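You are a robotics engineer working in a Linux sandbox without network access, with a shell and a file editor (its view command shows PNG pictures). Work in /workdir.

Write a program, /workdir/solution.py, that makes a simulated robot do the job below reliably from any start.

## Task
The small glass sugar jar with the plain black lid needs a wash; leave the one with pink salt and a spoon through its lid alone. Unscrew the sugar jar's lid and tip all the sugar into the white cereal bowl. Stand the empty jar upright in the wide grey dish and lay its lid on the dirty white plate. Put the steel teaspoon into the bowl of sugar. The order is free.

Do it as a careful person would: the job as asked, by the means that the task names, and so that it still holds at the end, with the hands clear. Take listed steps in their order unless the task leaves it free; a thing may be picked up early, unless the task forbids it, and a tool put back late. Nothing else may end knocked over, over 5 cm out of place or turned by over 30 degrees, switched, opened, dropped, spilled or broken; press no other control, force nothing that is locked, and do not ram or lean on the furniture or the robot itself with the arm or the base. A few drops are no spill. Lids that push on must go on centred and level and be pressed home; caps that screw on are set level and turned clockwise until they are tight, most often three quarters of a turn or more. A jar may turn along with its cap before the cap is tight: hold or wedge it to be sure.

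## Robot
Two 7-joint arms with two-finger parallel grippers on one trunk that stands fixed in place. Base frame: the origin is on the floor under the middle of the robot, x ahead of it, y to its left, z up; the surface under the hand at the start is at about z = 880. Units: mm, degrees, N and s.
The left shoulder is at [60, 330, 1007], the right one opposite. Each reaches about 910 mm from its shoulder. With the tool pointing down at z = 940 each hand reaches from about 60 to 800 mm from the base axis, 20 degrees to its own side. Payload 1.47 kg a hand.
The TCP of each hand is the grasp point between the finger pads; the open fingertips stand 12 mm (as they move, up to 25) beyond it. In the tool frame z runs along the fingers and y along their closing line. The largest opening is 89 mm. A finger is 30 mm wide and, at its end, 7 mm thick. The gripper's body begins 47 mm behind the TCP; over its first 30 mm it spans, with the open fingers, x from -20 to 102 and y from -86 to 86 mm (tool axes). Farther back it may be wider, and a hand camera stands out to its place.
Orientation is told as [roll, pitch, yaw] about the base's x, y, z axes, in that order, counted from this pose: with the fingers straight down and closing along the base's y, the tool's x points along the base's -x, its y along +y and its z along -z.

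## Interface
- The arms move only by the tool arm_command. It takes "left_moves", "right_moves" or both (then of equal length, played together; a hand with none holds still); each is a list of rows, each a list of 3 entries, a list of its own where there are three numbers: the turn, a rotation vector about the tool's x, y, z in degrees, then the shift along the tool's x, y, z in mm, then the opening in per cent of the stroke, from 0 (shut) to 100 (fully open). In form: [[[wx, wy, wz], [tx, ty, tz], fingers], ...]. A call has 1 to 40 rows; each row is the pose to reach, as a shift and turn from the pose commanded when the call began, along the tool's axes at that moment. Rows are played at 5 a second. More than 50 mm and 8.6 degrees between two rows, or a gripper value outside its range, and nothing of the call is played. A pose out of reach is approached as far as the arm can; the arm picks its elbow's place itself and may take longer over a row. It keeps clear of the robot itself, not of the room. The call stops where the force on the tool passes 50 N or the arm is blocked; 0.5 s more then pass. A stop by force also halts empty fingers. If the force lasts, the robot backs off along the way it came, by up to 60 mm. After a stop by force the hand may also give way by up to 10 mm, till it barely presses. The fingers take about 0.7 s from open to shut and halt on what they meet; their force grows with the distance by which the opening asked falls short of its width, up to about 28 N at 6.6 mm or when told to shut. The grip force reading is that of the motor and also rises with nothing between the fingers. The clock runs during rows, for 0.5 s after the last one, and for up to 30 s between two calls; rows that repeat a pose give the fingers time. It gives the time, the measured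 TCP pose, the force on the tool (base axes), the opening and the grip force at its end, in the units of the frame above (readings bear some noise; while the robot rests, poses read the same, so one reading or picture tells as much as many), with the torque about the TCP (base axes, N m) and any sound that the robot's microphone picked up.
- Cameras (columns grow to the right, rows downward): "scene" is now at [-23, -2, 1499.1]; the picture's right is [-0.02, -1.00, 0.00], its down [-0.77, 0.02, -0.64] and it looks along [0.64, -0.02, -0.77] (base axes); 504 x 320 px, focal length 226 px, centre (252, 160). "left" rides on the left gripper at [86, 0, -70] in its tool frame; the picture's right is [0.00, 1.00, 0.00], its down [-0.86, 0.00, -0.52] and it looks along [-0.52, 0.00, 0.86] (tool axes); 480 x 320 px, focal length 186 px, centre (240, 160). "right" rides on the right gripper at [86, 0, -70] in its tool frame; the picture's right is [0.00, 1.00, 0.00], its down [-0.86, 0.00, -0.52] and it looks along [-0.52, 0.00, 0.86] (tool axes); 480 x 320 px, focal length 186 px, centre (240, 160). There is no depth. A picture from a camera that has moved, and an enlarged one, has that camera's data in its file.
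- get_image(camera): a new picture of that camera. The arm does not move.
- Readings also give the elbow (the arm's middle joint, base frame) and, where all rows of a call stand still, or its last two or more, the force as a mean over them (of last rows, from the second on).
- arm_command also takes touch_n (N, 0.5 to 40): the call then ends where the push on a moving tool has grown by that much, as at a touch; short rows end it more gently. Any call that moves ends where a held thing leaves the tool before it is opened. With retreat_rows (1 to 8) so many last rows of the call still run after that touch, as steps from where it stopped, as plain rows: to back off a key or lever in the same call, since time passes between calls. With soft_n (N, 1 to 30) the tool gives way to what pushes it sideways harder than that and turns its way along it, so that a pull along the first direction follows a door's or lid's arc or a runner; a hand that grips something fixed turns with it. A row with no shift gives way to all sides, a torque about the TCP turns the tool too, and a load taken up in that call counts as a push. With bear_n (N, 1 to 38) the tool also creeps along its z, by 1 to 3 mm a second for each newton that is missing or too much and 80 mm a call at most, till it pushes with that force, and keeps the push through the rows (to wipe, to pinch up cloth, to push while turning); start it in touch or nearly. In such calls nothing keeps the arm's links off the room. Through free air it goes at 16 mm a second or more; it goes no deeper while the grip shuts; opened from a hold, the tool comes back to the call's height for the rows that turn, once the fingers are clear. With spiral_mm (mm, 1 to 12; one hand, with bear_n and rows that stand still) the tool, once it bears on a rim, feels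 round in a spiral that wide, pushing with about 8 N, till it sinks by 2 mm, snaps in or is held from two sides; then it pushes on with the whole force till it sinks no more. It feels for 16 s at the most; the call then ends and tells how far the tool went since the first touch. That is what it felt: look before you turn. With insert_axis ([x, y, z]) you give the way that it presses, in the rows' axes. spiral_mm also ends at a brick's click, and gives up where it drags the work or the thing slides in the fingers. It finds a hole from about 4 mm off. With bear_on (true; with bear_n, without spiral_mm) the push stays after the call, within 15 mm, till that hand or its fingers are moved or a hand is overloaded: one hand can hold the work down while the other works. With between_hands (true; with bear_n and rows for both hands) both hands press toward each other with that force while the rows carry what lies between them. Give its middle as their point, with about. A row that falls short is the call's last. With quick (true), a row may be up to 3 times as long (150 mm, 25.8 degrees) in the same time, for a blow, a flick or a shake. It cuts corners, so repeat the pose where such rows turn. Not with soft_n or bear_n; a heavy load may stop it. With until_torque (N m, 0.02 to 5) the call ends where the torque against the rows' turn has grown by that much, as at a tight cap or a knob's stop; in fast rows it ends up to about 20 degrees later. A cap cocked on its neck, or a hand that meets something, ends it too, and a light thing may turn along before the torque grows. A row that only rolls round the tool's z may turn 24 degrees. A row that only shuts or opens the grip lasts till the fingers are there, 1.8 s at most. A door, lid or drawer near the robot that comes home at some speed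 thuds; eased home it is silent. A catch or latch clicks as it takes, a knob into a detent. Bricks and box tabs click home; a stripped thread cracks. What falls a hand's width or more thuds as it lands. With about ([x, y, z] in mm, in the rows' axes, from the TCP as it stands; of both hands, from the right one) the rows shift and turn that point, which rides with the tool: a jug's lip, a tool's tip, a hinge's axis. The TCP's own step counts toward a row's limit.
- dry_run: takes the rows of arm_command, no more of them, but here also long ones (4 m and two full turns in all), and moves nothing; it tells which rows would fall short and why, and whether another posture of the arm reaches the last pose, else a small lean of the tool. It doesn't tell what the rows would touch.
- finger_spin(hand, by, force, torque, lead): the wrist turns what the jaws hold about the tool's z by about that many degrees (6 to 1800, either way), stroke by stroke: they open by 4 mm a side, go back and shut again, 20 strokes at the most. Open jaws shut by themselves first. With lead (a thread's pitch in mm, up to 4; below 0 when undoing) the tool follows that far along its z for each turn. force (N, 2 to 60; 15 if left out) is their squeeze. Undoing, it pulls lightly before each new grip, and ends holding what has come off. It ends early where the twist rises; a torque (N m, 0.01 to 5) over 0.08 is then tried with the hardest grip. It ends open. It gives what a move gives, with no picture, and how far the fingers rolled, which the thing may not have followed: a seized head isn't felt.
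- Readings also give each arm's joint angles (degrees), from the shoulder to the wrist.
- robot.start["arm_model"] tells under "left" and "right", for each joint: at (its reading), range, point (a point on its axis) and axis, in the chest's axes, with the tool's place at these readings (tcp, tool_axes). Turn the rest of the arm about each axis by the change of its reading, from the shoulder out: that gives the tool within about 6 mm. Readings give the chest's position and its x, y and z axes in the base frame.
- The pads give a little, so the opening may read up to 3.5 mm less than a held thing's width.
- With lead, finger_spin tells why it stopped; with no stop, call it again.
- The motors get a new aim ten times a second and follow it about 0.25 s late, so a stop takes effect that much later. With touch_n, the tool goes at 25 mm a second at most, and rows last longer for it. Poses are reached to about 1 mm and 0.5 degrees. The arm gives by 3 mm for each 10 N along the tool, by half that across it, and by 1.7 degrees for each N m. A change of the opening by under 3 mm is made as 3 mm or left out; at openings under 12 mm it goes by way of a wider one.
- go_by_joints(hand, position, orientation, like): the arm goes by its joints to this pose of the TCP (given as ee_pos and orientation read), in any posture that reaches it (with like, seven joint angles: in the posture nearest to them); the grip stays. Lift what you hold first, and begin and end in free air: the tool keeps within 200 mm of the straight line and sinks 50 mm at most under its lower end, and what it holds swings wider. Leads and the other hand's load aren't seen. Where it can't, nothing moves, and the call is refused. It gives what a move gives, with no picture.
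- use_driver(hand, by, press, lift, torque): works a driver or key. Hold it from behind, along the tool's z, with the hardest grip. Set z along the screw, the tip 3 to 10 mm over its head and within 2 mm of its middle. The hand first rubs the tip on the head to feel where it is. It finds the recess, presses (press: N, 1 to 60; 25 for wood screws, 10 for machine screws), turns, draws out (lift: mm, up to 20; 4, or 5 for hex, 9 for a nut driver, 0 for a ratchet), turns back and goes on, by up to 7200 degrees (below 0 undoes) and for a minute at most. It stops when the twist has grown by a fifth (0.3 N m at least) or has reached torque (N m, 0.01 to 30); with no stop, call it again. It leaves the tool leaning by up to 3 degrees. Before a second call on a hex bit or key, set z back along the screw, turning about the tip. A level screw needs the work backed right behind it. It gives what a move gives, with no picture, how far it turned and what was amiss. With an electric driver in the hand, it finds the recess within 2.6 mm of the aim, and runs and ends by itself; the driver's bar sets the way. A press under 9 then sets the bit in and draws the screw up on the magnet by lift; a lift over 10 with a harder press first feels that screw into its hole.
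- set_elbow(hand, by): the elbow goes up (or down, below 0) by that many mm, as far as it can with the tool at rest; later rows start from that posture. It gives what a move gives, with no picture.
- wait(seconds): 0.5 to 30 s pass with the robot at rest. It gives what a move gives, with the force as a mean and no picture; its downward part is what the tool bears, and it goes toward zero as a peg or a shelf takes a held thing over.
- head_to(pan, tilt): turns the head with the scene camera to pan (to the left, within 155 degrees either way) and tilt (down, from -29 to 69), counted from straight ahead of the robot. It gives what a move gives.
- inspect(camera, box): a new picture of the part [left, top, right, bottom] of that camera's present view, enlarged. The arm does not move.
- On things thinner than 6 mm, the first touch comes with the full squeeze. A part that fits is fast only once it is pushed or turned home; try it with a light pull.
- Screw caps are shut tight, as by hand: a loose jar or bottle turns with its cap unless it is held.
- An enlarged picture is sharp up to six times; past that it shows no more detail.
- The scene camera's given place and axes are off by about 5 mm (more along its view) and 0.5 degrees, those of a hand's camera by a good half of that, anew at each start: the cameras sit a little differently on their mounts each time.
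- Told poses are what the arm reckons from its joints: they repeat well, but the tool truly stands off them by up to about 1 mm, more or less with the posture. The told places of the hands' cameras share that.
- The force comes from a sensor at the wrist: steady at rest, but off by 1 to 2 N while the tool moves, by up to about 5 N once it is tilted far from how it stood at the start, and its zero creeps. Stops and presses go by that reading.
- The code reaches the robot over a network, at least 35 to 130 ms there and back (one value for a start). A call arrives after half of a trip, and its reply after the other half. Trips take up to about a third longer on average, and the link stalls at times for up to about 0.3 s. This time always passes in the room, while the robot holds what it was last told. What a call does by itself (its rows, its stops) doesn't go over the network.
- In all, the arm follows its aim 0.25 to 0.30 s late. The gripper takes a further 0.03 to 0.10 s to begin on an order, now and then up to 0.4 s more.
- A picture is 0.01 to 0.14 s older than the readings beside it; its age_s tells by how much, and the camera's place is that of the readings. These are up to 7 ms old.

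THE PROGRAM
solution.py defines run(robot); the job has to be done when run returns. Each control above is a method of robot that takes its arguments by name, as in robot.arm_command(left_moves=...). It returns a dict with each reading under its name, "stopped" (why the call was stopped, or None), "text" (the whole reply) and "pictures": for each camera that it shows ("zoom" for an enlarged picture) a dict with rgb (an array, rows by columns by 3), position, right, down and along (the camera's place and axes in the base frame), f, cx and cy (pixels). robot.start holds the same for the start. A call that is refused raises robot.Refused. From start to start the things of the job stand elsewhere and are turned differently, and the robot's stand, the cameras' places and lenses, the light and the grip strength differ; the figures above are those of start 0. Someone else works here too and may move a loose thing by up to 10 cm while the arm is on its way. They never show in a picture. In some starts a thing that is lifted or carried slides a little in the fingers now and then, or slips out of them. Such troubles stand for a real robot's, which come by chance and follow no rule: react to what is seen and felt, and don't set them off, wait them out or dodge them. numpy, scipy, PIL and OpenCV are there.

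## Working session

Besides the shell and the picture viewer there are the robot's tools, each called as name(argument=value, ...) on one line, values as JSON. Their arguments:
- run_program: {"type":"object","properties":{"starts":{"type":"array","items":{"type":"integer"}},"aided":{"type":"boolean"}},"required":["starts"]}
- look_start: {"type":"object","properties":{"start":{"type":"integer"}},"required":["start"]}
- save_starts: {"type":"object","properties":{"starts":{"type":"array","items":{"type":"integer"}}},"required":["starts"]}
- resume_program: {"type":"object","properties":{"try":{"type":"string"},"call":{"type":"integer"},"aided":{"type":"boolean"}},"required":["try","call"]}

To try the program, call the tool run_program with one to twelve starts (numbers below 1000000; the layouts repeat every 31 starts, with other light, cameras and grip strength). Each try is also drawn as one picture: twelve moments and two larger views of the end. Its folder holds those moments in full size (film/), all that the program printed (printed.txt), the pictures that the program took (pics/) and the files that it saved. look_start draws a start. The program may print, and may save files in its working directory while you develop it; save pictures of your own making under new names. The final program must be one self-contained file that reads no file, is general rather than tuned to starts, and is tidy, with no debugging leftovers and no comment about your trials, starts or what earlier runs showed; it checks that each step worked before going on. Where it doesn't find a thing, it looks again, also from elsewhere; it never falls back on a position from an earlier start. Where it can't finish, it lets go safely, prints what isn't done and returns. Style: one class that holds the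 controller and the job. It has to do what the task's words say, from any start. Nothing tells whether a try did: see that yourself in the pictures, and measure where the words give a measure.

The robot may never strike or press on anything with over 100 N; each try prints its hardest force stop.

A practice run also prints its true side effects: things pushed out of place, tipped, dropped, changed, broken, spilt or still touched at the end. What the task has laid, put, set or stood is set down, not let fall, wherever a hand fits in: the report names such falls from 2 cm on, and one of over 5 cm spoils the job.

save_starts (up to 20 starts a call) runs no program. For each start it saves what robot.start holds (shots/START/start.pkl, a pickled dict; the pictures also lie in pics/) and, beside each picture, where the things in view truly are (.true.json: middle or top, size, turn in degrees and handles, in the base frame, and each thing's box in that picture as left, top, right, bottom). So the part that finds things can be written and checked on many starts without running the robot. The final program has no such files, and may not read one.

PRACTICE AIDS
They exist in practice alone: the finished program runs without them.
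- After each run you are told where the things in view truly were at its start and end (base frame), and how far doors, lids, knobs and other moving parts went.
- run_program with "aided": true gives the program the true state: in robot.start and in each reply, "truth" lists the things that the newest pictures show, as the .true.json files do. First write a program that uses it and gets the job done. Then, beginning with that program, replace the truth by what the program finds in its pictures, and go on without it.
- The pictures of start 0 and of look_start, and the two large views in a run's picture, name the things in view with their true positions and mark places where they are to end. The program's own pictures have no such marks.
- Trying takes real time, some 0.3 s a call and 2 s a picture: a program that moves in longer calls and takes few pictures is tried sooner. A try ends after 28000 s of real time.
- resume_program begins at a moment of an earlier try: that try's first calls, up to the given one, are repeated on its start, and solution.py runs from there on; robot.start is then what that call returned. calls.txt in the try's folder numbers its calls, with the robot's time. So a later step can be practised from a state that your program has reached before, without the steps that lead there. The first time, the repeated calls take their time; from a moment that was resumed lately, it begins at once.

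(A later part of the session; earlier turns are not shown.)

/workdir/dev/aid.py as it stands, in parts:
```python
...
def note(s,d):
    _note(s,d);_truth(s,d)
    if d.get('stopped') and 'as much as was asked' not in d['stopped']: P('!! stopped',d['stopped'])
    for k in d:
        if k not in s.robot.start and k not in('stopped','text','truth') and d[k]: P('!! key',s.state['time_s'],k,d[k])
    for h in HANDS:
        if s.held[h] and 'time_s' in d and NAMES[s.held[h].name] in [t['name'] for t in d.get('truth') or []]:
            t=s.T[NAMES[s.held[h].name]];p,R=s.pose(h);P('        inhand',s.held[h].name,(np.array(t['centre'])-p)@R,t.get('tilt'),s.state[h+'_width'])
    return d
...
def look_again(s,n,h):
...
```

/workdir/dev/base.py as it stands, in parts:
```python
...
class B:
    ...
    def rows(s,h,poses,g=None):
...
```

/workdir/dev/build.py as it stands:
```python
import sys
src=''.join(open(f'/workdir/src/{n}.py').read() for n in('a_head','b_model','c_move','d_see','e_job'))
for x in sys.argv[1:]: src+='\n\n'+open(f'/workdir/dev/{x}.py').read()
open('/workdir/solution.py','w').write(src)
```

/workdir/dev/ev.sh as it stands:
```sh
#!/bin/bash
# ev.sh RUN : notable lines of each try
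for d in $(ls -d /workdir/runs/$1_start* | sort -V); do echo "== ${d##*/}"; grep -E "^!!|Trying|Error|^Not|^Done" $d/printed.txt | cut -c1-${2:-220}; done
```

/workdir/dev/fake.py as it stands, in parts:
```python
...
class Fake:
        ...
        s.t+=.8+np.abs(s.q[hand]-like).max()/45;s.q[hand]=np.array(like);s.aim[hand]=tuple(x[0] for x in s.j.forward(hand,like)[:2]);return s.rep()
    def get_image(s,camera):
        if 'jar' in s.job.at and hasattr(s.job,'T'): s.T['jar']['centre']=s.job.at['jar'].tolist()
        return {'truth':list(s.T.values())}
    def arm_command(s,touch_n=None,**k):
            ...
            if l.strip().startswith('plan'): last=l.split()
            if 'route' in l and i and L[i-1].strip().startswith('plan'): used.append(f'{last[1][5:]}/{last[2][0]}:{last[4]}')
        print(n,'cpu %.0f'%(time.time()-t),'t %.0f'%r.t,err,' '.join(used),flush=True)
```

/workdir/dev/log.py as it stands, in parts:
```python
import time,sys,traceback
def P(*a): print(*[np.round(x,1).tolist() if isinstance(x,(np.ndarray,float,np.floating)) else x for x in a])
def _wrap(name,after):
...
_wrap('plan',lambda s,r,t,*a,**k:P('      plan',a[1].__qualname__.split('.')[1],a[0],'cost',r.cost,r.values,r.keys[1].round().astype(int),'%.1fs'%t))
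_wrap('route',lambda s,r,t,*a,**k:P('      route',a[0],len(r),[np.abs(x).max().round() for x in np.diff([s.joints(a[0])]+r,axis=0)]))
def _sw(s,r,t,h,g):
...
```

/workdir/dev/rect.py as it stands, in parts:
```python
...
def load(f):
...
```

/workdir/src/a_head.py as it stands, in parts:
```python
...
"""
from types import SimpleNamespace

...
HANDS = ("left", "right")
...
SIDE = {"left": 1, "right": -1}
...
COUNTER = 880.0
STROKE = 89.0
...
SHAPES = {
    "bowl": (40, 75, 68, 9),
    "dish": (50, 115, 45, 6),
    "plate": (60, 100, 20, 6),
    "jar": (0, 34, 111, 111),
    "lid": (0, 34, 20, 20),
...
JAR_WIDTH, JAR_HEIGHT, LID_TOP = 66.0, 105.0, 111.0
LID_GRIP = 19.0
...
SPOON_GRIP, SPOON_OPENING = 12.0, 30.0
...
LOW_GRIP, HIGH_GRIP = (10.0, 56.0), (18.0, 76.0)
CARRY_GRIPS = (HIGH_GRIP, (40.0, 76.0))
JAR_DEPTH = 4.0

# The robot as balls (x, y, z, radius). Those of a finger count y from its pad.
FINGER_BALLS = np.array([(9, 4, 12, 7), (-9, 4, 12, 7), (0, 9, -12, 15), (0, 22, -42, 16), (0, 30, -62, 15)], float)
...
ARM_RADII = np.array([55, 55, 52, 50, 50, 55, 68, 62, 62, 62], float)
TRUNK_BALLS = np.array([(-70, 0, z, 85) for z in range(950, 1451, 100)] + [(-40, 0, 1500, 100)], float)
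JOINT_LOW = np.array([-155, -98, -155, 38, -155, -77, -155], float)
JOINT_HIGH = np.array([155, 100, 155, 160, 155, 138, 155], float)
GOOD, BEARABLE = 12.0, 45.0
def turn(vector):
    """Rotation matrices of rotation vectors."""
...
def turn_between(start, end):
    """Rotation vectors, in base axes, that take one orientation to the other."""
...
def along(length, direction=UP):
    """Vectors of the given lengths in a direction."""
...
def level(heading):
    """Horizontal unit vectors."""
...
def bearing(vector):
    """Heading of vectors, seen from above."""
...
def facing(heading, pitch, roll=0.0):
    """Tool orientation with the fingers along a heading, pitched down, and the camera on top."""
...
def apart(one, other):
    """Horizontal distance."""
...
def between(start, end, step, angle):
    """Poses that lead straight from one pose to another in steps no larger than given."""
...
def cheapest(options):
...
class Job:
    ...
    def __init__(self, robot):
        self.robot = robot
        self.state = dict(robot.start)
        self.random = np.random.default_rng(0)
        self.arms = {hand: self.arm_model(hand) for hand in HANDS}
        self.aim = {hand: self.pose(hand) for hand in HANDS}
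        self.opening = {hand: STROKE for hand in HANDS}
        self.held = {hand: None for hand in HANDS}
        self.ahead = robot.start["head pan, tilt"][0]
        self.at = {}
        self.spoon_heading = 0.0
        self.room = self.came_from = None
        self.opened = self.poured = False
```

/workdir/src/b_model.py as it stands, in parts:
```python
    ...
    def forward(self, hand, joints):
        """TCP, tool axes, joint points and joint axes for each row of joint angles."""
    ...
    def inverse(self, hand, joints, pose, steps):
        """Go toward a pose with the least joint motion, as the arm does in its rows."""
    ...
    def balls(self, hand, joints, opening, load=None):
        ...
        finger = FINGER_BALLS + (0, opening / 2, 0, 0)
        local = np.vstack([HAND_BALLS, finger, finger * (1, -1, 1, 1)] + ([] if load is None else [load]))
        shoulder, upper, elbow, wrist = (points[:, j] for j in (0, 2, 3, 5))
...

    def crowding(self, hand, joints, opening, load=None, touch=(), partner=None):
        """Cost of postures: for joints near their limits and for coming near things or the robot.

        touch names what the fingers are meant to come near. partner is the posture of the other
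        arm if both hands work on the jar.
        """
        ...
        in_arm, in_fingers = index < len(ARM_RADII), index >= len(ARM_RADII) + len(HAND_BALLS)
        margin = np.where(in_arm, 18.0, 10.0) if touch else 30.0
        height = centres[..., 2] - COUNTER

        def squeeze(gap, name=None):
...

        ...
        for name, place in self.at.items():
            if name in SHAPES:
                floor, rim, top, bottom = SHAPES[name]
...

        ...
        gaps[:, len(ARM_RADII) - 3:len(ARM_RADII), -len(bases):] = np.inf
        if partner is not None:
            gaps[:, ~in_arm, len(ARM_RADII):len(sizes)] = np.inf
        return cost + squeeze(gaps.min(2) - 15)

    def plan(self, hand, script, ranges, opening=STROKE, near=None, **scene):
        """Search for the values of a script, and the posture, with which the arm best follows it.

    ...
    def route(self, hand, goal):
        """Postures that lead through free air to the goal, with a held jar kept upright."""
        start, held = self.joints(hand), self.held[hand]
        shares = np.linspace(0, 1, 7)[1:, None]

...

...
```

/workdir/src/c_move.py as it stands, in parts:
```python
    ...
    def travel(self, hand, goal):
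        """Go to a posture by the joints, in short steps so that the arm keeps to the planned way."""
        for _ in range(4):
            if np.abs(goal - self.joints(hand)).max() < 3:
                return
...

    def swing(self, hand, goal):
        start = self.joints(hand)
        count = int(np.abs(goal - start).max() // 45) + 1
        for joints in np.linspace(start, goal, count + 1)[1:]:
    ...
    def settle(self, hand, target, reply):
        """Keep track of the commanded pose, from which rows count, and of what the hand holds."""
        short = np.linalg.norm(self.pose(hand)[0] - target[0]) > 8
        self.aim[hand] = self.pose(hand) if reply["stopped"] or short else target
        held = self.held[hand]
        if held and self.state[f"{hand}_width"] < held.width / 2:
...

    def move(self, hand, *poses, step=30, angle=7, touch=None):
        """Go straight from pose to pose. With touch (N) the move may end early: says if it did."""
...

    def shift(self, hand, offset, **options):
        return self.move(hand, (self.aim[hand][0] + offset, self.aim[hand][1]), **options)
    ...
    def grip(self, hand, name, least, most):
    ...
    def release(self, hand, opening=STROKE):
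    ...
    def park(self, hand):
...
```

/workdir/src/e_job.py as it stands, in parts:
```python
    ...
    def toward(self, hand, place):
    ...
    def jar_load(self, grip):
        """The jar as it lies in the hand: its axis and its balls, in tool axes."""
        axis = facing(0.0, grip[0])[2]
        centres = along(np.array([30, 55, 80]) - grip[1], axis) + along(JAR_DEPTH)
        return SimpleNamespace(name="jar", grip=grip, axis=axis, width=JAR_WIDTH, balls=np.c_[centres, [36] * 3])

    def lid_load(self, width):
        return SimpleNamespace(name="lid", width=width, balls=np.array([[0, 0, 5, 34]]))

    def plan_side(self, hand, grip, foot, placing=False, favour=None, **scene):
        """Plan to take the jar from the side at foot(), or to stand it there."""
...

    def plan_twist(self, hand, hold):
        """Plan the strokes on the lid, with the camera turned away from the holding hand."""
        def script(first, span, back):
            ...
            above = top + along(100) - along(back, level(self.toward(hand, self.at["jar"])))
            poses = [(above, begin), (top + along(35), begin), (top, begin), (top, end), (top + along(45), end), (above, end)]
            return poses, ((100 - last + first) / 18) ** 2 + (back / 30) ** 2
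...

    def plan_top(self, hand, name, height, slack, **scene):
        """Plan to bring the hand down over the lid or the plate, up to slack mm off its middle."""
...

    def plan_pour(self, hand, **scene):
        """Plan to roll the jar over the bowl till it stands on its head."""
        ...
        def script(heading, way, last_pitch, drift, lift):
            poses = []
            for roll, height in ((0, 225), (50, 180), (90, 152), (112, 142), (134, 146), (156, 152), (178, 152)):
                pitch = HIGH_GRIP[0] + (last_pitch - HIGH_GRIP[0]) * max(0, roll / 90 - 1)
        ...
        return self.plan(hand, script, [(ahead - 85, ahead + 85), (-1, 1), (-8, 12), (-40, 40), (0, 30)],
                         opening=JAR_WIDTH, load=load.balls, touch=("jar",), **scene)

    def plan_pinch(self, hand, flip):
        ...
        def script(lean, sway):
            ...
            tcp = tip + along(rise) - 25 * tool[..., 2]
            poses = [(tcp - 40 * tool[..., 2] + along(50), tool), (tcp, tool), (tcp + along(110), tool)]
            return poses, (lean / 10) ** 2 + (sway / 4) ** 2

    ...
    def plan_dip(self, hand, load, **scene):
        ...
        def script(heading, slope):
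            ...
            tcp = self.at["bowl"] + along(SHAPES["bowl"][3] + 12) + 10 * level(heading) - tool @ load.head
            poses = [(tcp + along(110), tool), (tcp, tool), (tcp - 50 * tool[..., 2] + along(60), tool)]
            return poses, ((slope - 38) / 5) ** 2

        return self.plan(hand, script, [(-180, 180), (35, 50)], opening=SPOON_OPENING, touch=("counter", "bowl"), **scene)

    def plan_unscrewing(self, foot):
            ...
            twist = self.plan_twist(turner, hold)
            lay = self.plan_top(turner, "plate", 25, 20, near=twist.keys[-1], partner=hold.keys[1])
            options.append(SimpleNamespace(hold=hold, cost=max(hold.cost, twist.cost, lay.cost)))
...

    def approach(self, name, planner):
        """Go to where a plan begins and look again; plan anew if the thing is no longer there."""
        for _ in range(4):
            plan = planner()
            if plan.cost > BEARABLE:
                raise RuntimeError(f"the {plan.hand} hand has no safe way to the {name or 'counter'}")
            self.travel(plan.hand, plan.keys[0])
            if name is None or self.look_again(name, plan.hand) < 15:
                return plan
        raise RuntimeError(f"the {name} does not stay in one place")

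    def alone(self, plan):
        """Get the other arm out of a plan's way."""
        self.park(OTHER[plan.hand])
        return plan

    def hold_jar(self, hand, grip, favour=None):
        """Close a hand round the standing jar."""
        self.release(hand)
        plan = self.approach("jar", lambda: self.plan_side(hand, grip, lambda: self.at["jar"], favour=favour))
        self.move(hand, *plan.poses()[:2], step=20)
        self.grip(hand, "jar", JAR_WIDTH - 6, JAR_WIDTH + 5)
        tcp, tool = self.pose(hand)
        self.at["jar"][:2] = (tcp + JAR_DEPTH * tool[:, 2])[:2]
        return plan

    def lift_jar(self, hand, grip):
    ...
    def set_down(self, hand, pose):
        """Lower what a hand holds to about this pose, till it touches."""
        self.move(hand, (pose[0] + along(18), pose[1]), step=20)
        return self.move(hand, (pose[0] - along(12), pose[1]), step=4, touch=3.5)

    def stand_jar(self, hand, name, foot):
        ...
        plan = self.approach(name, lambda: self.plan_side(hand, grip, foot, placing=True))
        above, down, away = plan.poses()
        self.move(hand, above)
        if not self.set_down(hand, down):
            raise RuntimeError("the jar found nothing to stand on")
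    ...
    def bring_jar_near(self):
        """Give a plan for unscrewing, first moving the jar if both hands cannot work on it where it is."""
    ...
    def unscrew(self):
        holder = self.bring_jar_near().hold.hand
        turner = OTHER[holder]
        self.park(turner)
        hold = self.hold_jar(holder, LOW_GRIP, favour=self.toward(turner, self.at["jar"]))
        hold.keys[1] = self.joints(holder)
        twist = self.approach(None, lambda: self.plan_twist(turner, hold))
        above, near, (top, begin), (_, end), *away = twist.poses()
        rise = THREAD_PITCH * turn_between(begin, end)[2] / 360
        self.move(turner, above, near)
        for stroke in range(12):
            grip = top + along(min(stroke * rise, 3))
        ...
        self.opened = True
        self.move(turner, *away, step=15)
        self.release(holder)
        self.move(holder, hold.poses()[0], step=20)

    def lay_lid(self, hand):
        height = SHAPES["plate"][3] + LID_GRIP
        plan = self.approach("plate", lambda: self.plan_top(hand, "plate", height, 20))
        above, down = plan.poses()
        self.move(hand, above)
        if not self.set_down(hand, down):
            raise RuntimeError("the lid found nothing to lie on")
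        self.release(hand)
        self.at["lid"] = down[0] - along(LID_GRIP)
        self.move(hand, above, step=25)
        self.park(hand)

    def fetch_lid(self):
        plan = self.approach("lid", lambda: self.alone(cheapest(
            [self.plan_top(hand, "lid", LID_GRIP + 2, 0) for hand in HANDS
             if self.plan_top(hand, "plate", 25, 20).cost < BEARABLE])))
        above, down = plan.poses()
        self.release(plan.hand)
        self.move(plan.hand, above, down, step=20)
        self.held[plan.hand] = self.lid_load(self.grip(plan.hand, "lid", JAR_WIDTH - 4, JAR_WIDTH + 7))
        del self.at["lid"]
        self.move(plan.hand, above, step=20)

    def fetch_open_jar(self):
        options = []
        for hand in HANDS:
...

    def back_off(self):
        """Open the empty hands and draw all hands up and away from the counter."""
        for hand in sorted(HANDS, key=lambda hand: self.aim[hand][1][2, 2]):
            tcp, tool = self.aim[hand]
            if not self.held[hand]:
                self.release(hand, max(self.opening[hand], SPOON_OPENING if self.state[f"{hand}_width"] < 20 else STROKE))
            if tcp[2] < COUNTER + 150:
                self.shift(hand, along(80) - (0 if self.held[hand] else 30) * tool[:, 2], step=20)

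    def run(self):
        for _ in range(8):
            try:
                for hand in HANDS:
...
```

```bash
cd /workdir
python - <<'E'
s=open('src/b_model.py').read()
old=s[s.index("    def plan(self"):]
new='''    def plan(self, hand, script, ranges, touch=(), opening=STROKE, near=None, load=None, partner=None):
        """Search for the values of a script, and the posture, with which the arm best follows it.

        script(*values) gives key poses and a cost of its own. The arm comes from the posture near.
        With a load, the way there is planned too: low over the counter, so that little can happen
        if the load slips. The plan has a cost, the values, the posture at each key pose, and the
        functions way() and poses(), which give the poses for things as they then stand.
        """
        near = self.joints(hand) if near is None else near
        origin = [part[0] for part in self.forward(hand, near)[:2]]

        def course(*values):
            if load is None:
                poses, cost = script(*values)
                return [], poses, cost
            poses, cost = script(*values[:-2])
            return self.way(origin, poses[0], *values[-2:]), poses, cost + (values[-2] / 50) ** 2 + (values[-1] / 100) ** 2

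        low, high = np.array(ranges + ([(0, 140), (-160, 160)] if load else []), float).T
        count, best = 900, None
        values = self.random.uniform(low, high, (count, len(low)))
        if load:
            joints = near + self.random.normal(size=(count, 7)) * self.random.uniform(0, 50, (count, 1))
        else:
            joints = self.random.uniform((-60, -40, -110, 50, -130, -70, -130), (60, 80, 110, 140, 130, 110, 130), (count, 7))
            joints[:, 0] -= SIDE[hand] * self.toward(hand, script(*values.T)[0][0][0])
            joints[:60] = near
        for spread in (0.5, 0.25, 0.1, 0):
            way, poses, cost = course(*values.T)
            path = way + poses
            joints = self.inverse(hand, joints, path[0], 16 if best is None else 6)
            cost = cost + np.sum(((joints - near) / (40 if load else 100)) ** 2, 1) + np.sum((joints[:, ::2] / 150) ** 2, 1)
            keys, worst = [], 0.0
            for index, (last, key) in enumerate(zip(path[:1] + path, path)):
                for pose in between(last, key, 60, 22):
                    before, joints = joints, self.inverse(hand, joints, pose, 2)
                    tcp, tool = self.forward(hand, joints)[:2]
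                    miss = np.linalg.norm(np.c_[tcp - pose[0], 4 * turn_between(tool, pose[1])], axis=1)
                    jerk = np.maximum(0, np.abs(joints - before).max(1) - 28)
                    crowd = self.crowding(hand, joints, opening, load, touch if index > len(way) else (), partner)
                    worst = np.maximum(worst, crowd + np.maximum(0, miss - 2) ** 2 + (jerk / 3) ** 2)
                keys.append(joints)
            cost += worst
            for other_hand, posture in self.refused:
                cost += 2 * BEARABLE * (other_hand == hand) * (np.abs(keys[-1] - posture).max(1) < 15)
            order = np.argsort(cost)[:20]
            if best is None or cost[order[0]] < best.cost:
                best = SimpleNamespace(hand=hand, cost=cost[order[0]], values=values[order[0]], first=keys[0][order[0]],
                                       keys=[key[order[0]] for key in keys[len(way):]])
            parents = np.repeat(order, 10)
            joints = keys[0][parents] + spread * 60 * self.random.normal(size=(len(parents), 7))
            values = values[parents] + spread * (high - low) / 4 * self.random.normal(size=(len(parents), len(low)))
            values = np.clip(values, low, high)
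        best.way, best.poses = (lambda: course(*best.values)[0]), (lambda: course(*best.values)[1])
        return best

    @staticmethod
    def way(start, end, rise, bend):
        """Poses on the way from start to end, risen over the start and bent aside by so many mm."""
        begin = start[0] + along(rise)
        finish = end[0] + along(np.maximum(0, begin[..., 2] - end[0][..., 2]))
        middle = (begin + finish) / 2 + along(bend * np.minimum(1, apart(begin, finish) / 200), level(bearing(finish - begin) + 90))
        halfway = turn(turn_between(start[1], end[1]) / 2) @ start[1]
        return [tuple(start), (begin, start[1]), (middle, halfway), (finish, end[1])]

    def route(self, hand, goal):
        """Postures that lead to the goal through free air."""
        start, held = self.joints(hand), self.held[hand]
        shares = np.linspace(0, 1, 7)[1:, None]

        def cost(vias):
            ends = np.concatenate([np.tile(start, (len(vias), 1, 1)), vias, np.tile(goal, (len(vias), 1, 1))], 1)
            legs = np.diff(ends, axis=1)
            joints = (ends[:, :-1, None] + shares * legs[:, :, None]).reshape(-1, 7)
            each = self.crowding(hand, joints, self.opening[hand], held, margin=30)
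            return each.reshape(len(vias), -1).mean(1) + np.sum(legs ** 2, (1, 2)) / 4000

        vias = start + np.array([[1 / 3], [2 / 3]]) * (goal - start)
        if held or cost(vias[None])[0] < 0.5 + np.sum((goal - start) ** 2) / 12000:
            return [goal]
        for spread in (35, 30, 25, 20, 15, 12, 10, 8, 6, 4):
            trials = vias + spread * (self.random.normal(size=(120, 1, 7)) + 0.6 * self.random.normal(size=(120, 2, 7)))
            trials = np.concatenate([vias[None], np.clip(trials, JOINT_LOW, JOINT_HIGH)])
            vias = trials[np.argmin(cost(trials))]
        return [*vias, goal]

'''
s=s.replace(old,new)
s=s.replace("def crowding(self, hand, joints, opening, load=None, touch=(), partner=None):","def crowding(self, hand, joints, opening, load=None, touch=(), partner=None, margin=10):")
s=s.replace("margin = np.where(in_arm, 18.0, 10.0) if touch else 30.0","margin = np.maximum(margin, 18 * in_arm)")
s=s.replace("([] if load is None else [load]))","([load.balls] if load else []))")
s=s.replace("return cost + squeeze(gaps.min(2) - 15)","return cost + squeeze(gaps.min(2) - 25)")
s=s.replace("each = self.crowding(hand, joints, self.opening[hand], held, margin=30)","each = self.crowding(hand, joints, self.opening[hand], margin=30)")
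s=s.replace("""        start, held = self.joints(hand), self.held[hand]
        shares = np.linspace(0, 1, 7)[1:, None]""","""        start, shares = self.joints(hand), np.linspace(0, 1, 7)[1:, None]""")
s=s.replace("if held or cost(","if self.held[hand] or cost(")
open('src/b_model.py','w').write(s)

s=open('src/a_head.py').read()
s=s.replace("JOINT_LOW = np.array([-155, -98,","JOINT_LOW = np.array([-155, -45,")
s=s.replace("        self.at = {}\n","        self.at = {}\n        self.refused = []\n")
open('src/a_head.py','w').write(s)

s=open('src/c_move.py').read()
old=s[s.index("    def move(self"):s.index("    def shift(")]
new='''    def rows(self, hand, poses):
        origin, axes = self.aim[hand]
        return {f"{hand}_moves": [[(turn_between(axes, tool) @ axes).tolist(), ((tcp - origin) @ axes).tolist(),
                                   100 * self.opening[hand] / STROKE] for tcp, tool in poses]}

    def in_reach(self, hand, poses):
        """Ask the robot whether it could follow these poses."""
        path = [pose for last, key in zip([self.aim[hand]] + poses, poses) for pose in between(last, key, 150, 45)]
        return not any("fall short" in key for key in self.robot.dry_run(**self.rows(hand, path[:40])))

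    def move(self, hand, *poses, step=20, angle=7, touch=None):
        """Go straight from pose to pose. With touch (N) the move may end early: says if it did."""
        path = [pose for last, key in zip((self.aim[hand],) + poses, poses) for pose in between(last, key, step, angle)]
        options = {"touch_n": touch} if touch else {}
        for first in range(0, len(path), 40):
            part = path[first:first + 40]
            reply = self.note(self.robot.arm_command(**self.rows(hand, part), **options))
            short = self.settle(hand, part[-1], reply)
            if reply["stopped"] and touch:
                return True
            if reply["stopped"] or short:
                raise RuntimeError(f"the {hand} hand fell short: {reply['stopped'] or 'out of reach'}")
        return False

'''
s=s.replace(old,new)
s=s.replace("""        short = np.linalg.norm(self.pose(hand)[0] - target[0]) > 8
        self.aim[hand] = self.pose(hand) if reply["stopped"] or short else target
""","""        tcp, tool = self.pose(hand)
        short = np.linalg.norm(tcp - target[0]) > 8 or np.linalg.norm(turn_between(tool, target[1])) > 4
        self.aim[hand] = (tcp, tool) if reply["stopped"] or short else target
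""")
s=s.replace("            if np.abs(goal - self.joints(hand)).max() < 3:","            if np.abs(goal - self.joints(hand)).max() < 4:")
s=s.replace("count = int(np.abs(goal - start).max() // 45) + 1","count = int(np.abs(goal - start).max() // (15 if self.held[hand] else 45)) + 1")
open('src/c_move.py','w').write(s)

s=open('src/e_job.py').read()
old=s[s.index("    def plan_side("):s.index("    def plan_twist(")]
new='''    def plan_side(self, hand, grip, foot, placing=False, favour=None, near=None):
        """Plan to take the jar from the side at foot(), or to stand it there."""
        def script(heading, back):
            tool = facing(heading, grip[0])
            tcp = foot() + along(grip[1]) - JAR_DEPTH * tool[..., 2]
            poses = [(tcp - along(back, level(heading)) + along(110), tool), (tcp, tool), (tcp + along(LIFT), tool)]
            cost = ((back - 60) / 40) ** 2 + (0 if favour is None else ((heading - favour) / 60) ** 4)
            return poses[::-1] if placing else poses, cost

        ahead = self.toward(hand, foot())
        ranges = [(ahead - 85, ahead + 85), (10, 80)]
        if placing:
            return self.plan(hand, script, ranges, ("jar", "counter", "dish"), near=near, load=self.jar_load(grip))
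        return self.plan(hand, script, ranges, ("jar",), near=near)

'''
s=s.replace(old,new)
s=s.replace("""centres = along(np.array([30, 55, 80]) - grip[1], axis) + along(JAR_DEPTH)
        return SimpleNamespace(name="jar", grip=grip, axis=axis, width=JAR_WIDTH, balls=np.c_[centres, [36] * 3])""",
"""foot = along(JAR_DEPTH) - grip[1] * axis
        edge = foot + 9 * axis + 25 * level(np.arange(0, 360, 45)) @ facing(0.0, grip[0])
        balls = np.r_[np.c_[foot + along([40, 80], axis), [36] * 2], np.c_[edge, [10] * 8]]
        return SimpleNamespace(name="jar", grip=grip, axis=axis, width=JAR_WIDTH, balls=balls)""")
s=s.replace("balls=np.array([[0, 0, 5, 34]]))","balls=np.c_[24 * level(np.arange(0, 360, 60)) + along(10), [12] * 6])")
old=s[s.index("    def plan_top("):s.index("    def plan_pour(")]
new='''    def plan_lid(self, hand, placing=False, **scene):
        """Plan to take the loose lid from above, or to lay it on the plate."""
        def script(heading, lean, short):
            tool = facing(heading, 90 - lean)
            tcp = place - along(short, level(ahead))
            poses = [(tcp + along(100) - along(30, level(ahead)), tool), (tcp + along(LIFT), tool), (tcp, tool)]
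            return [poses[1], poses[2], poses[1], poses[0]] if placing else poses, (lean / 5) ** 2 + (short / 8) ** 2

        place = self.at["plate"] + along(SHAPES["plate"][3] + LID_GRIP) if placing else self.at["lid"] + along(LID_GRIP + 2)
        ahead = self.toward(hand, place)
        return self.plan(hand, script, [(ahead - 150, ahead + 150), (-14, 14), (0, 20 * placing)],
                         ("counter", "plate", "lid"), load=self.lid_load(JAR_WIDTH) if placing else None, **scene)

'''
new=new.replace("tcp = place - along","tcp = place() - along").replace('''        place = self.at["plate"] + along(SHAPES["plate"][3] + LID_GRIP) if placing else self.at["lid"] + along(LID_GRIP + 2)
        ahead = self.toward(hand, place)''','''        def place():
            return self.at["plate"] + along(SHAPES["plate"][3] + LID_GRIP) if placing else self.at["lid"] + along(LID_GRIP + 2)

        ahead = self.toward(hand, place())''')
s=s.replace(old,new)
s=s.replace('self.plan_top(turner, "plate", 25, 20, near=','self.plan_lid(turner, placing=True, near=')
s=s.replace("""opening=JAR_WIDTH, load=load.balls, touch=("jar",), **scene)""","""opening=JAR_WIDTH, load=load, **scene)""")
s=s.replace("for roll, height in ((0, 225), (50, 180), (90, 152)","for roll, height in ((0, 200), (50, 175), (90, 152)")
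s=s.replace("(tcp, tool), (tcp + along(110), tool)]\n            return poses, (lean / 10)","(tcp, tool), (tcp + along(LIFT), tool)]\n            return poses, (lean / 10)")
s=s.replace("poses = [(tcp + along(110), tool), (tcp, tool), (tcp - 50","poses = [(tcp + along(70), tool), (tcp, tool), (tcp - 50")
s=s.replace("""[(-180, 180), (35, 50)], opening=SPOON_OPENING, touch=("counter", "bowl"), **scene)""","""[(-180, 180), (35, 50)], ("counter", "bowl"), SPOON_OPENING, load=load, **scene)""")
old=s[s.index("    def approach("):s.index("    def alone(")]
new='''    def approach(self, name, planner):
        """Go to a plan's first pose and look again; plan anew if the thing is no longer there."""
        for _ in range(6):
            plan = planner()
            if plan.cost > BEARABLE:
                raise RuntimeError(f"the {plan.hand} hand has no safe way to the {name or 'jar'}")
            self.travel(plan.hand, plan.first)
            if not self.in_reach(plan.hand, plan.way() + plan.poses()):
                self.refused.append((plan.hand, plan.keys[-1]))
                continue
            self.move(plan.hand, *plan.way()[1:], plan.poses()[0], step=25)
            if name is None or self.look_again(name, plan.hand) < 15:
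                return plan
        raise RuntimeError(f"the {plan.hand} hand did not get to the {name or 'jar'}")

'''
s=s.replace(old,new)
s=s.replace("""        self.move(hand, (pose[0] + along(18), pose[1]), step=20)
        return self.move(hand, (pose[0] - along(12), pose[1]), step=4, touch=3.5)""","""        self.move(hand, (pose[0] + along(LIFT), pose[1]))
        return self.move(hand, (pose[0] - along(12), pose[1]), step=4, touch=3.5)""")
s=s.replace("""        above, down, away = plan.poses()
        self.move(hand, above)
        if not self.set_down""","""        _, down, away = plan.poses()
        if not self.set_down""")
old=s[s.index("    def lay_lid("):s.index("    def fetch_open_jar(")]
new='''    def lay_lid(self, hand):
        _, down, *away = self.approach("plate", lambda: self.plan_lid(hand, placing=True)).poses()
        if not self.set_down(hand, down):
            raise RuntimeError("the lid found nothing to lie on")
        self.release(hand)
        self.at["lid"] = down[0] - along(LID_GRIP)
        self.move(hand, *away)
        self.park(hand)

    def fetch_lid(self):
        def best_grip():
            options = [self.plan_lid(hand) for hand in HANDS]
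            for take in options:
                take.cost = max(take.cost, self.plan_lid(take.hand, placing=True, near=take.keys[1]).cost)
            return self.alone(cheapest(options))

        plan = self.approach("lid", best_grip)
        hand, (_, above, down) = plan.hand, plan.poses()
        self.release(hand)
        self.move(hand, above, down)
        self.held[hand] = self.lid_load(self.grip(hand, "lid", JAR_WIDTH - 4, JAR_WIDTH + 7))
        del self.at["lid"]
        self.move(hand, above)

'''
s=s.replace(old,new)
s=s.replace("(top + along(45), end), (above, end)]","(top + along(40), end)]")
s=s.replace("(_, end), *away = twist.poses()","(_, end), away = twist.poses()").replace("self.move(turner, *away, step=15)","self.move(turner, away, step=10)")
s=s.replace("        self.move(turner, above, near)\n","        self.move(turner, near)\n").replace("above, near, (top, begin)","_, near, (top, begin)")
s=s.replace("""        self.release(holder)
        self.move(holder, hold.poses()[0], step=20)
""","""        self.lay_lid(turner)
        self.release(holder)
        self.move(holder, hold.poses()[0])
""")
s=s.replace(", step=20)",")")
old=s[s.index("    def back_off("):s.index("    def run(self)")]
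new='''    def back_off(self):
        """Open the empty hands and draw them up and away from the counter."""
        for hand in sorted(HANDS, key=lambda hand: self.aim[hand][1][2, 2]):
            tcp, tool = self.aim[hand]
            if self.held[hand] or tcp[2] > COUNTER + 200:
                continue
            self.release(hand, STROKE if self.state[f"{hand}_width"] > SPOON_OPENING + 5 else SPOON_OPENING)
            with suppress(RuntimeError):
                self.shift(hand, along(50) - 15 * tool[:, 2])
                self.shift(hand, along(40) - 30 * level(self.toward(hand, tcp)))

'''
s=s.replace(old,new)
# held things are no obstacles while their own carrying is rehearsed
s=s.replace("hold = self.hold_jar(holder, LOW_GRIP, favour=self.toward(turner, self.at[\"jar\"]))","hold = self.hold_jar(holder, LOW_GRIP, favour=self.toward(turner, self.at[\"jar\"]), near=shared.hold.first)")
s=s.replace("        holder = self.bring_jar_near().hold.hand\n","        shared = self.bring_jar_near()\n        holder = shared.hold.hand\n")
s=s.replace("def hold_jar(self, hand, grip, favour=None):","def hold_jar(self, hand, grip, **wishes):").replace("""lambda: self.at["jar"], favour=favour))""","""lambda: self.at["jar"], **wishes))""")
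open('src/e_job.py','w').write(s)
s=open('src/b_model.py').read()
s=s.replace("            if name in SHAPES:","            if name in SHAPES and not (load and name == load.name):")
open('src/b_model.py','w').write(s)
s=open('src/a_head.py').read()
s=s.replace("from types import","from contextlib import suppress\nfrom types import").replace("JAR_DEPTH = 4.0\n","JAR_DEPTH = 4.0\nLIFT = 22.0\n")
open('src/a_head.py','w').write(s)

s=open('dev/log.py').read()
s=s.replace("def P(*a): print(","_print=print\ndef print(*a):\n    if 'fake' in sys.argv[0]: _print(*a)\n    else:\n        with open('log.txt','a') as f: _print(*a,file=f)\ndef P(*a): print(")
s=s.replace("[np.abs(x).max().round() for","[int(np.abs(x).max()) for")
s+="""_wrap('in_reach',lambda s,r,t,h,p: r or P('!! dry run refused',h,s.state['time_s'],[v for k,v in s.robot.dry_run(**s.rows(h,p)).items() if 'short' in k]))
_run=run
def run(robot):
    try: _run(robot)
    except Exception as e:
        print(traceback.format_exc());print('!! CRASH',repr(e));_print('CRASH',repr(e))
"""
open('dev/log.py','w').write(s)
s=open('dev/aid.py').read()
s=s.replace("and d[k]: P('!! key'","and d[k] and 'mean force' not in k and 'allow' not in k and 'stopped' not in k: P('!! key'")
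open('dev/aid.py','w').write(s)
s=open('dev/fake.py').read()
s=s.replace("    def get_image(","    def dry_run(s,**k): return {}\n    def get_image(")
s=s.replace("if 'jar' in s.job.at and hasattr(s.job,'T'): s.T['jar']['centre']=s.job.at['jar'].tolist()\n        return {'truth':list(s.T.values())}",
"for n,p in s.job.at.items():\n            s.T.setdefault(n,dict(name='sugar jar lid',foot_top_z=[886,906]))['centre']=p.tolist()\n        return {'truth':list(s.T.values())}")
s=s.replace("            if 'route' in l and i and L[i-1].strip().startswith('plan'): used.append(f'{last[1][5:]}/{last[2][0]}:{last[4]}')","            if l.strip().startswith('use'): used.append(l.split()[1])\n            if 'Trying' in l: used.append(l)")
open('dev/fake.py','w').write(s)
s=open('dev/log.py').read()
s=s.replace("_run=run","_wrap('approach',lambda s,r,t,n,p:P('      use',f'{n}/{r.hand[0]}:{r.cost:.0f}',r.values,r.keys[1].round().astype(int)))\n_run=run")
open('dev/log.py','w').write(s)
E
sed -i 's/printed.txt/log.txt/' dev/ev.sh
python dev/build.py log aid; export OMP_NUM_THREADS=1; (python dev/fake.py $(seq 0 2 30) > /tmp/a.txt &  python dev/fake.py $(seq 1 2 30) > /tmp/b.txt; wait); sort -n /tmp/a.txt /tmp/b.txt | cut -c1-260
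```

```text
0 cpu 20 t 142  jar/r:4 None/l:1 Trying again: the left hand has no safe way to the plate. plate/l:1 jar/r:3 bowl/r:4 dish/r:1 spoon/r:4 bowl/r:2
1 cpu 23 t 141  jar/r:1 None/l:17 Trying again: the left hand has no safe way to the plate. plate/l:18 jar/r:1 bowl/r:3 dish/r:2 spoon/r:1 bowl/r:0
2 cpu 29 t 162  jar/r:1 None/r:0 jar/r:1 None/l:1 Trying again: the left hand has no safe way to the plate. plate/l:0 jar/r:2 bowl/r:2 dish/r:1 spoon/r:1 bowl/r:0
3 cpu 28 t 162  jar/r:1 None/r:0 jar/r:1 None/l:1 Trying again: the left hand has no safe way to the plate. plate/l:0 jar/r:3 bowl/r:3 dish/r:1 spoon/r:1 bowl/r:0
4 cpu 23 t 141  jar/l:6 None/r:2 Trying again: the right hand has no safe way to the plate. plate/r:3 jar/l:2 bowl/l:3 dish/l:1 spoon/r:2 bowl/r:2
5 cpu 21 t 139  jar/r:1 None/l:1 Trying again: the left hand has no safe way to the plate. plate/l:0 jar/l:2 bowl/l:3 dish/l:0 spoon/r:2 bowl/r:2
6 cpu 21 t 142  jar/r:1 None/l:1 Trying again: the left hand has no safe way to the plate. plate/l:0 jar/l:2 bowl/l:3 dish/l:1 spoon/r:2 bowl/r:1
7 cpu 21 t 136  jar/r:1 None/l:1 Trying again: the left hand has no safe way to the plate. plate/l:1 jar/r:2 bowl/r:2 dish/r:0 spoon/r:4 bowl/r:1
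8 cpu 28 t 161  jar/r:1 None/r:0 jar/r:1 None/l:1 Trying again: the left hand has no safe way to the plate. plate/l:1 jar/r:2 bowl/r:5 dish/r:2 spoon/r:1 bowl/r:0
9 cpu 26 t 162  jar/l:2 None/l:0 jar/r:1 None/l:2 Trying again: the left hand has no safe way to the plate. plate/l:0 jar/r:3 bowl/r:2 dish/r:0 spoon/r:4 bowl/r:2
10 cpu 20 t 137  jar/r:1 None/l:1 Trying again: the left hand has no safe way to the plate. plate/l:0 jar/r:2 bowl/r:3 dish/r:0 spoon/l:2 bowl/l:0
11 cpu 21 t 139  jar/r:3 None/l:1 Trying again: the left hand has no safe way to the plate. plate/l:1 jar/r:3 bowl/r:3 dish/r:1 spoon/r:2 bowl/r:0
12 cpu 24 t 155  jar/r:2 None/r:0 jar/r:1 None/l:3 Trying again: the left hand has no safe way to the plate. plate/l:1 jar/l:2 bowl/l:3 dish/l:1 spoon/r:2 bowl/r:1
13 cpu 19 t 134  jar/r:1 None/l:1 Trying again: the left hand has no safe way to the plate. plate/l:4 jar/r:3 bowl/r:4 dish/r:1 spoon/r:2 bowl/r:2
14 cpu 22 t 141  jar/r:1 None/l:2 Trying again: the left hand has no safe way to the plate. plate/l:0 jar/l:2 bowl/l:4 dish/l:1 spoon/r:1 bowl/r:1
15 cpu 20 t 138  jar/r:1 None/l:1 Trying again: the left hand has no safe way to the plate. plate/l:0 jar/l:2 bowl/l:2 dish/l:0 spoon/r:2 bowl/r:2
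16 cpu 21 t 144  jar/r:1 None/l:1 Trying again: the left hand has no safe way to the plate. plate/l:0 jar/r:2 bowl/r:2 dish/r:1 spoon/r:2 bowl/r:0
17 cpu 21 t 141  jar/r:1 None/l:1 Trying again: the left hand has no safe way to the plate. plate/l:0 jar/r:3 bowl/r:4 dish/r:2 spoon/r:1 bowl/r:0
18 cpu 20 t 144  jar/r:1 None/l:2 Trying again: the left hand has no safe way to the plate. plate/l:0 jar/r:3 bowl/r:3 dish/r:1 spoon/r:2 bowl/r:2
19 cpu 21 t 138  jar/r:1 None/l:1 Trying again: the left hand has no safe way to the plate. plate/l:4 jar/r:3 bowl/r:3 dish/r:1 spoon/r:6 bowl/r:3
20 cpu 28 t 164  jar/l:3 None/l:0 jar/r:5 None/l:1 Trying again: the left hand has no safe way to the plate. plate/l:1 jar/r:2 bowl/r:4 dish/r:4 spoon/r:2 bowl/r:1
21 cpu 21 t 151  jar/r:1 None/l:1 Trying again: the left hand has no safe way to the plate. plate/l:0 jar/r:3 bowl/r:4 dish/r:1 spoon/r:2 bowl/r:2
22 cpu 20 t 138  jar/r:1 None/l:1 Trying again: the left hand has no safe way to the plate. plate/l:0 jar/l:2 bowl/l:3 dish/l:1 spoon/r:3 bowl/r:2
23 cpu 20 t 140  jar/r:1 None/l:1 Trying again: the left hand has no safe way to the plate. plate/l:3 jar/r:3 bowl/r:2 dish/r:0 spoon/r:4 bowl/r:2
24 cpu 26 t 160  jar/r:2 None/r:0 jar/r:1 None/l:1 Trying again: the left hand has no safe way to the plate. plate/l:0 jar/r:3 bowl/r:4 dish/r:1 spoon/r:3 bowl/r:2
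25 cpu 20 t 148  jar/r:2 None/l:1 Trying again: the left hand has no safe way to the plate. plate/l:0 jar/l:3 bowl/l:3 dish/l:1 spoon/l:2 bowl/l:2
26 cpu 21 t 137  jar/r:10 None/l:1 Trying again: the left hand has no safe way to the plate. plate/l:1 jar/r:3 bowl/r:3 dish/r:1 spoon/r:2 bowl/r:2
27 cpu 19 t 140  jar/r:1 None/l:0 Trying again: the left hand has no safe way to the plate. plate/l:0 jar/l:3 bowl/l:6 dish/l:1 spoon/l:1 bowl/l:0
28 cpu 21 t 140  jar/r:1 None/l:1 Trying again: the left hand has no safe way to the plate. plate/l:3 jar/l:2 bowl/l:2 dish/l:0 spoon/r:2 bowl/r:3
29 cpu 26 t 159  jar/l:2 None/l:0 jar/r:1 None/l:1 Trying again: the left hand has no safe way to the plate. plate/l:1 jar/r:3 bowl/r:5 dish/r:2 spoon/r:2 bowl/r:2
30 cpu 26 t 161  jar/l:2 None/l:0 jar/r:2 None/l:1 Trying again: the left hand has no safe way to the plate. plate/l:1 jar/l:2 bowl/l:4 dish/l:1 spoon/r:1 bowl/r:0
```

```bash
cd /workdir; python - <<'E'
s=open('src/b_model.py').read()
old=s[s.index("        if partner is not None:\n            gaps"):s.index("    def plan(self")]
new='''        gaps[:, ~in_arm, len(ARM_RADII):len(sizes)] += 25
        return cost + squeeze(gaps.min(2) - 25)

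'''
s=s.replace(old,new).replace("""partner is the posture of the other
        arm if both hands work on the jar.""","""partner is the posture that the other
        arm will have, if not its present one.""")
open('src/b_model.py','w').write(s)
E
python dev/build.py log aid; export OMP_NUM_THREADS=1; (python dev/fake.py 0 1 4 > /tmp/a.txt &  python dev/fake.py 7 26 27 > /tmp/b.txt; wait); sort -n /tmp/a.txt /tmp/b.txt | cut -c1-260
```

```text
0 cpu 19 t 127  jar/r:4 None/l:1 plate/l:1 jar/r:2 bowl/r:4 dish/r:1 spoon/r:4 bowl/r:0
1 cpu 22 t 128  jar/r:1 None/l:18 plate/l:15 jar/r:1 bowl/r:4 dish/r:2 spoon/r:1 bowl/r:0
4 cpu 21 t 128  jar/l:6 None/r:3 plate/r:2 jar/l:2 bowl/l:4 dish/l:2 spoon/r:2 bowl/r:2
7 cpu 20 t 124  jar/r:1 None/l:1 plate/l:1 jar/r:1 bowl/r:4 dish/r:1 spoon/r:4 bowl/r:0
26 cpu 22 t 127  jar/r:10 None/l:1 plate/l:1 jar/r:3 bowl/r:3 dish/r:1 spoon/r:2 bowl/r:2
27 cpu 17 t 132  jar/r:1 None/l:1 plate/l:0 jar/l:3 bowl/l:4 dish/l:1 spoon/l:2 bowl/l:2
```

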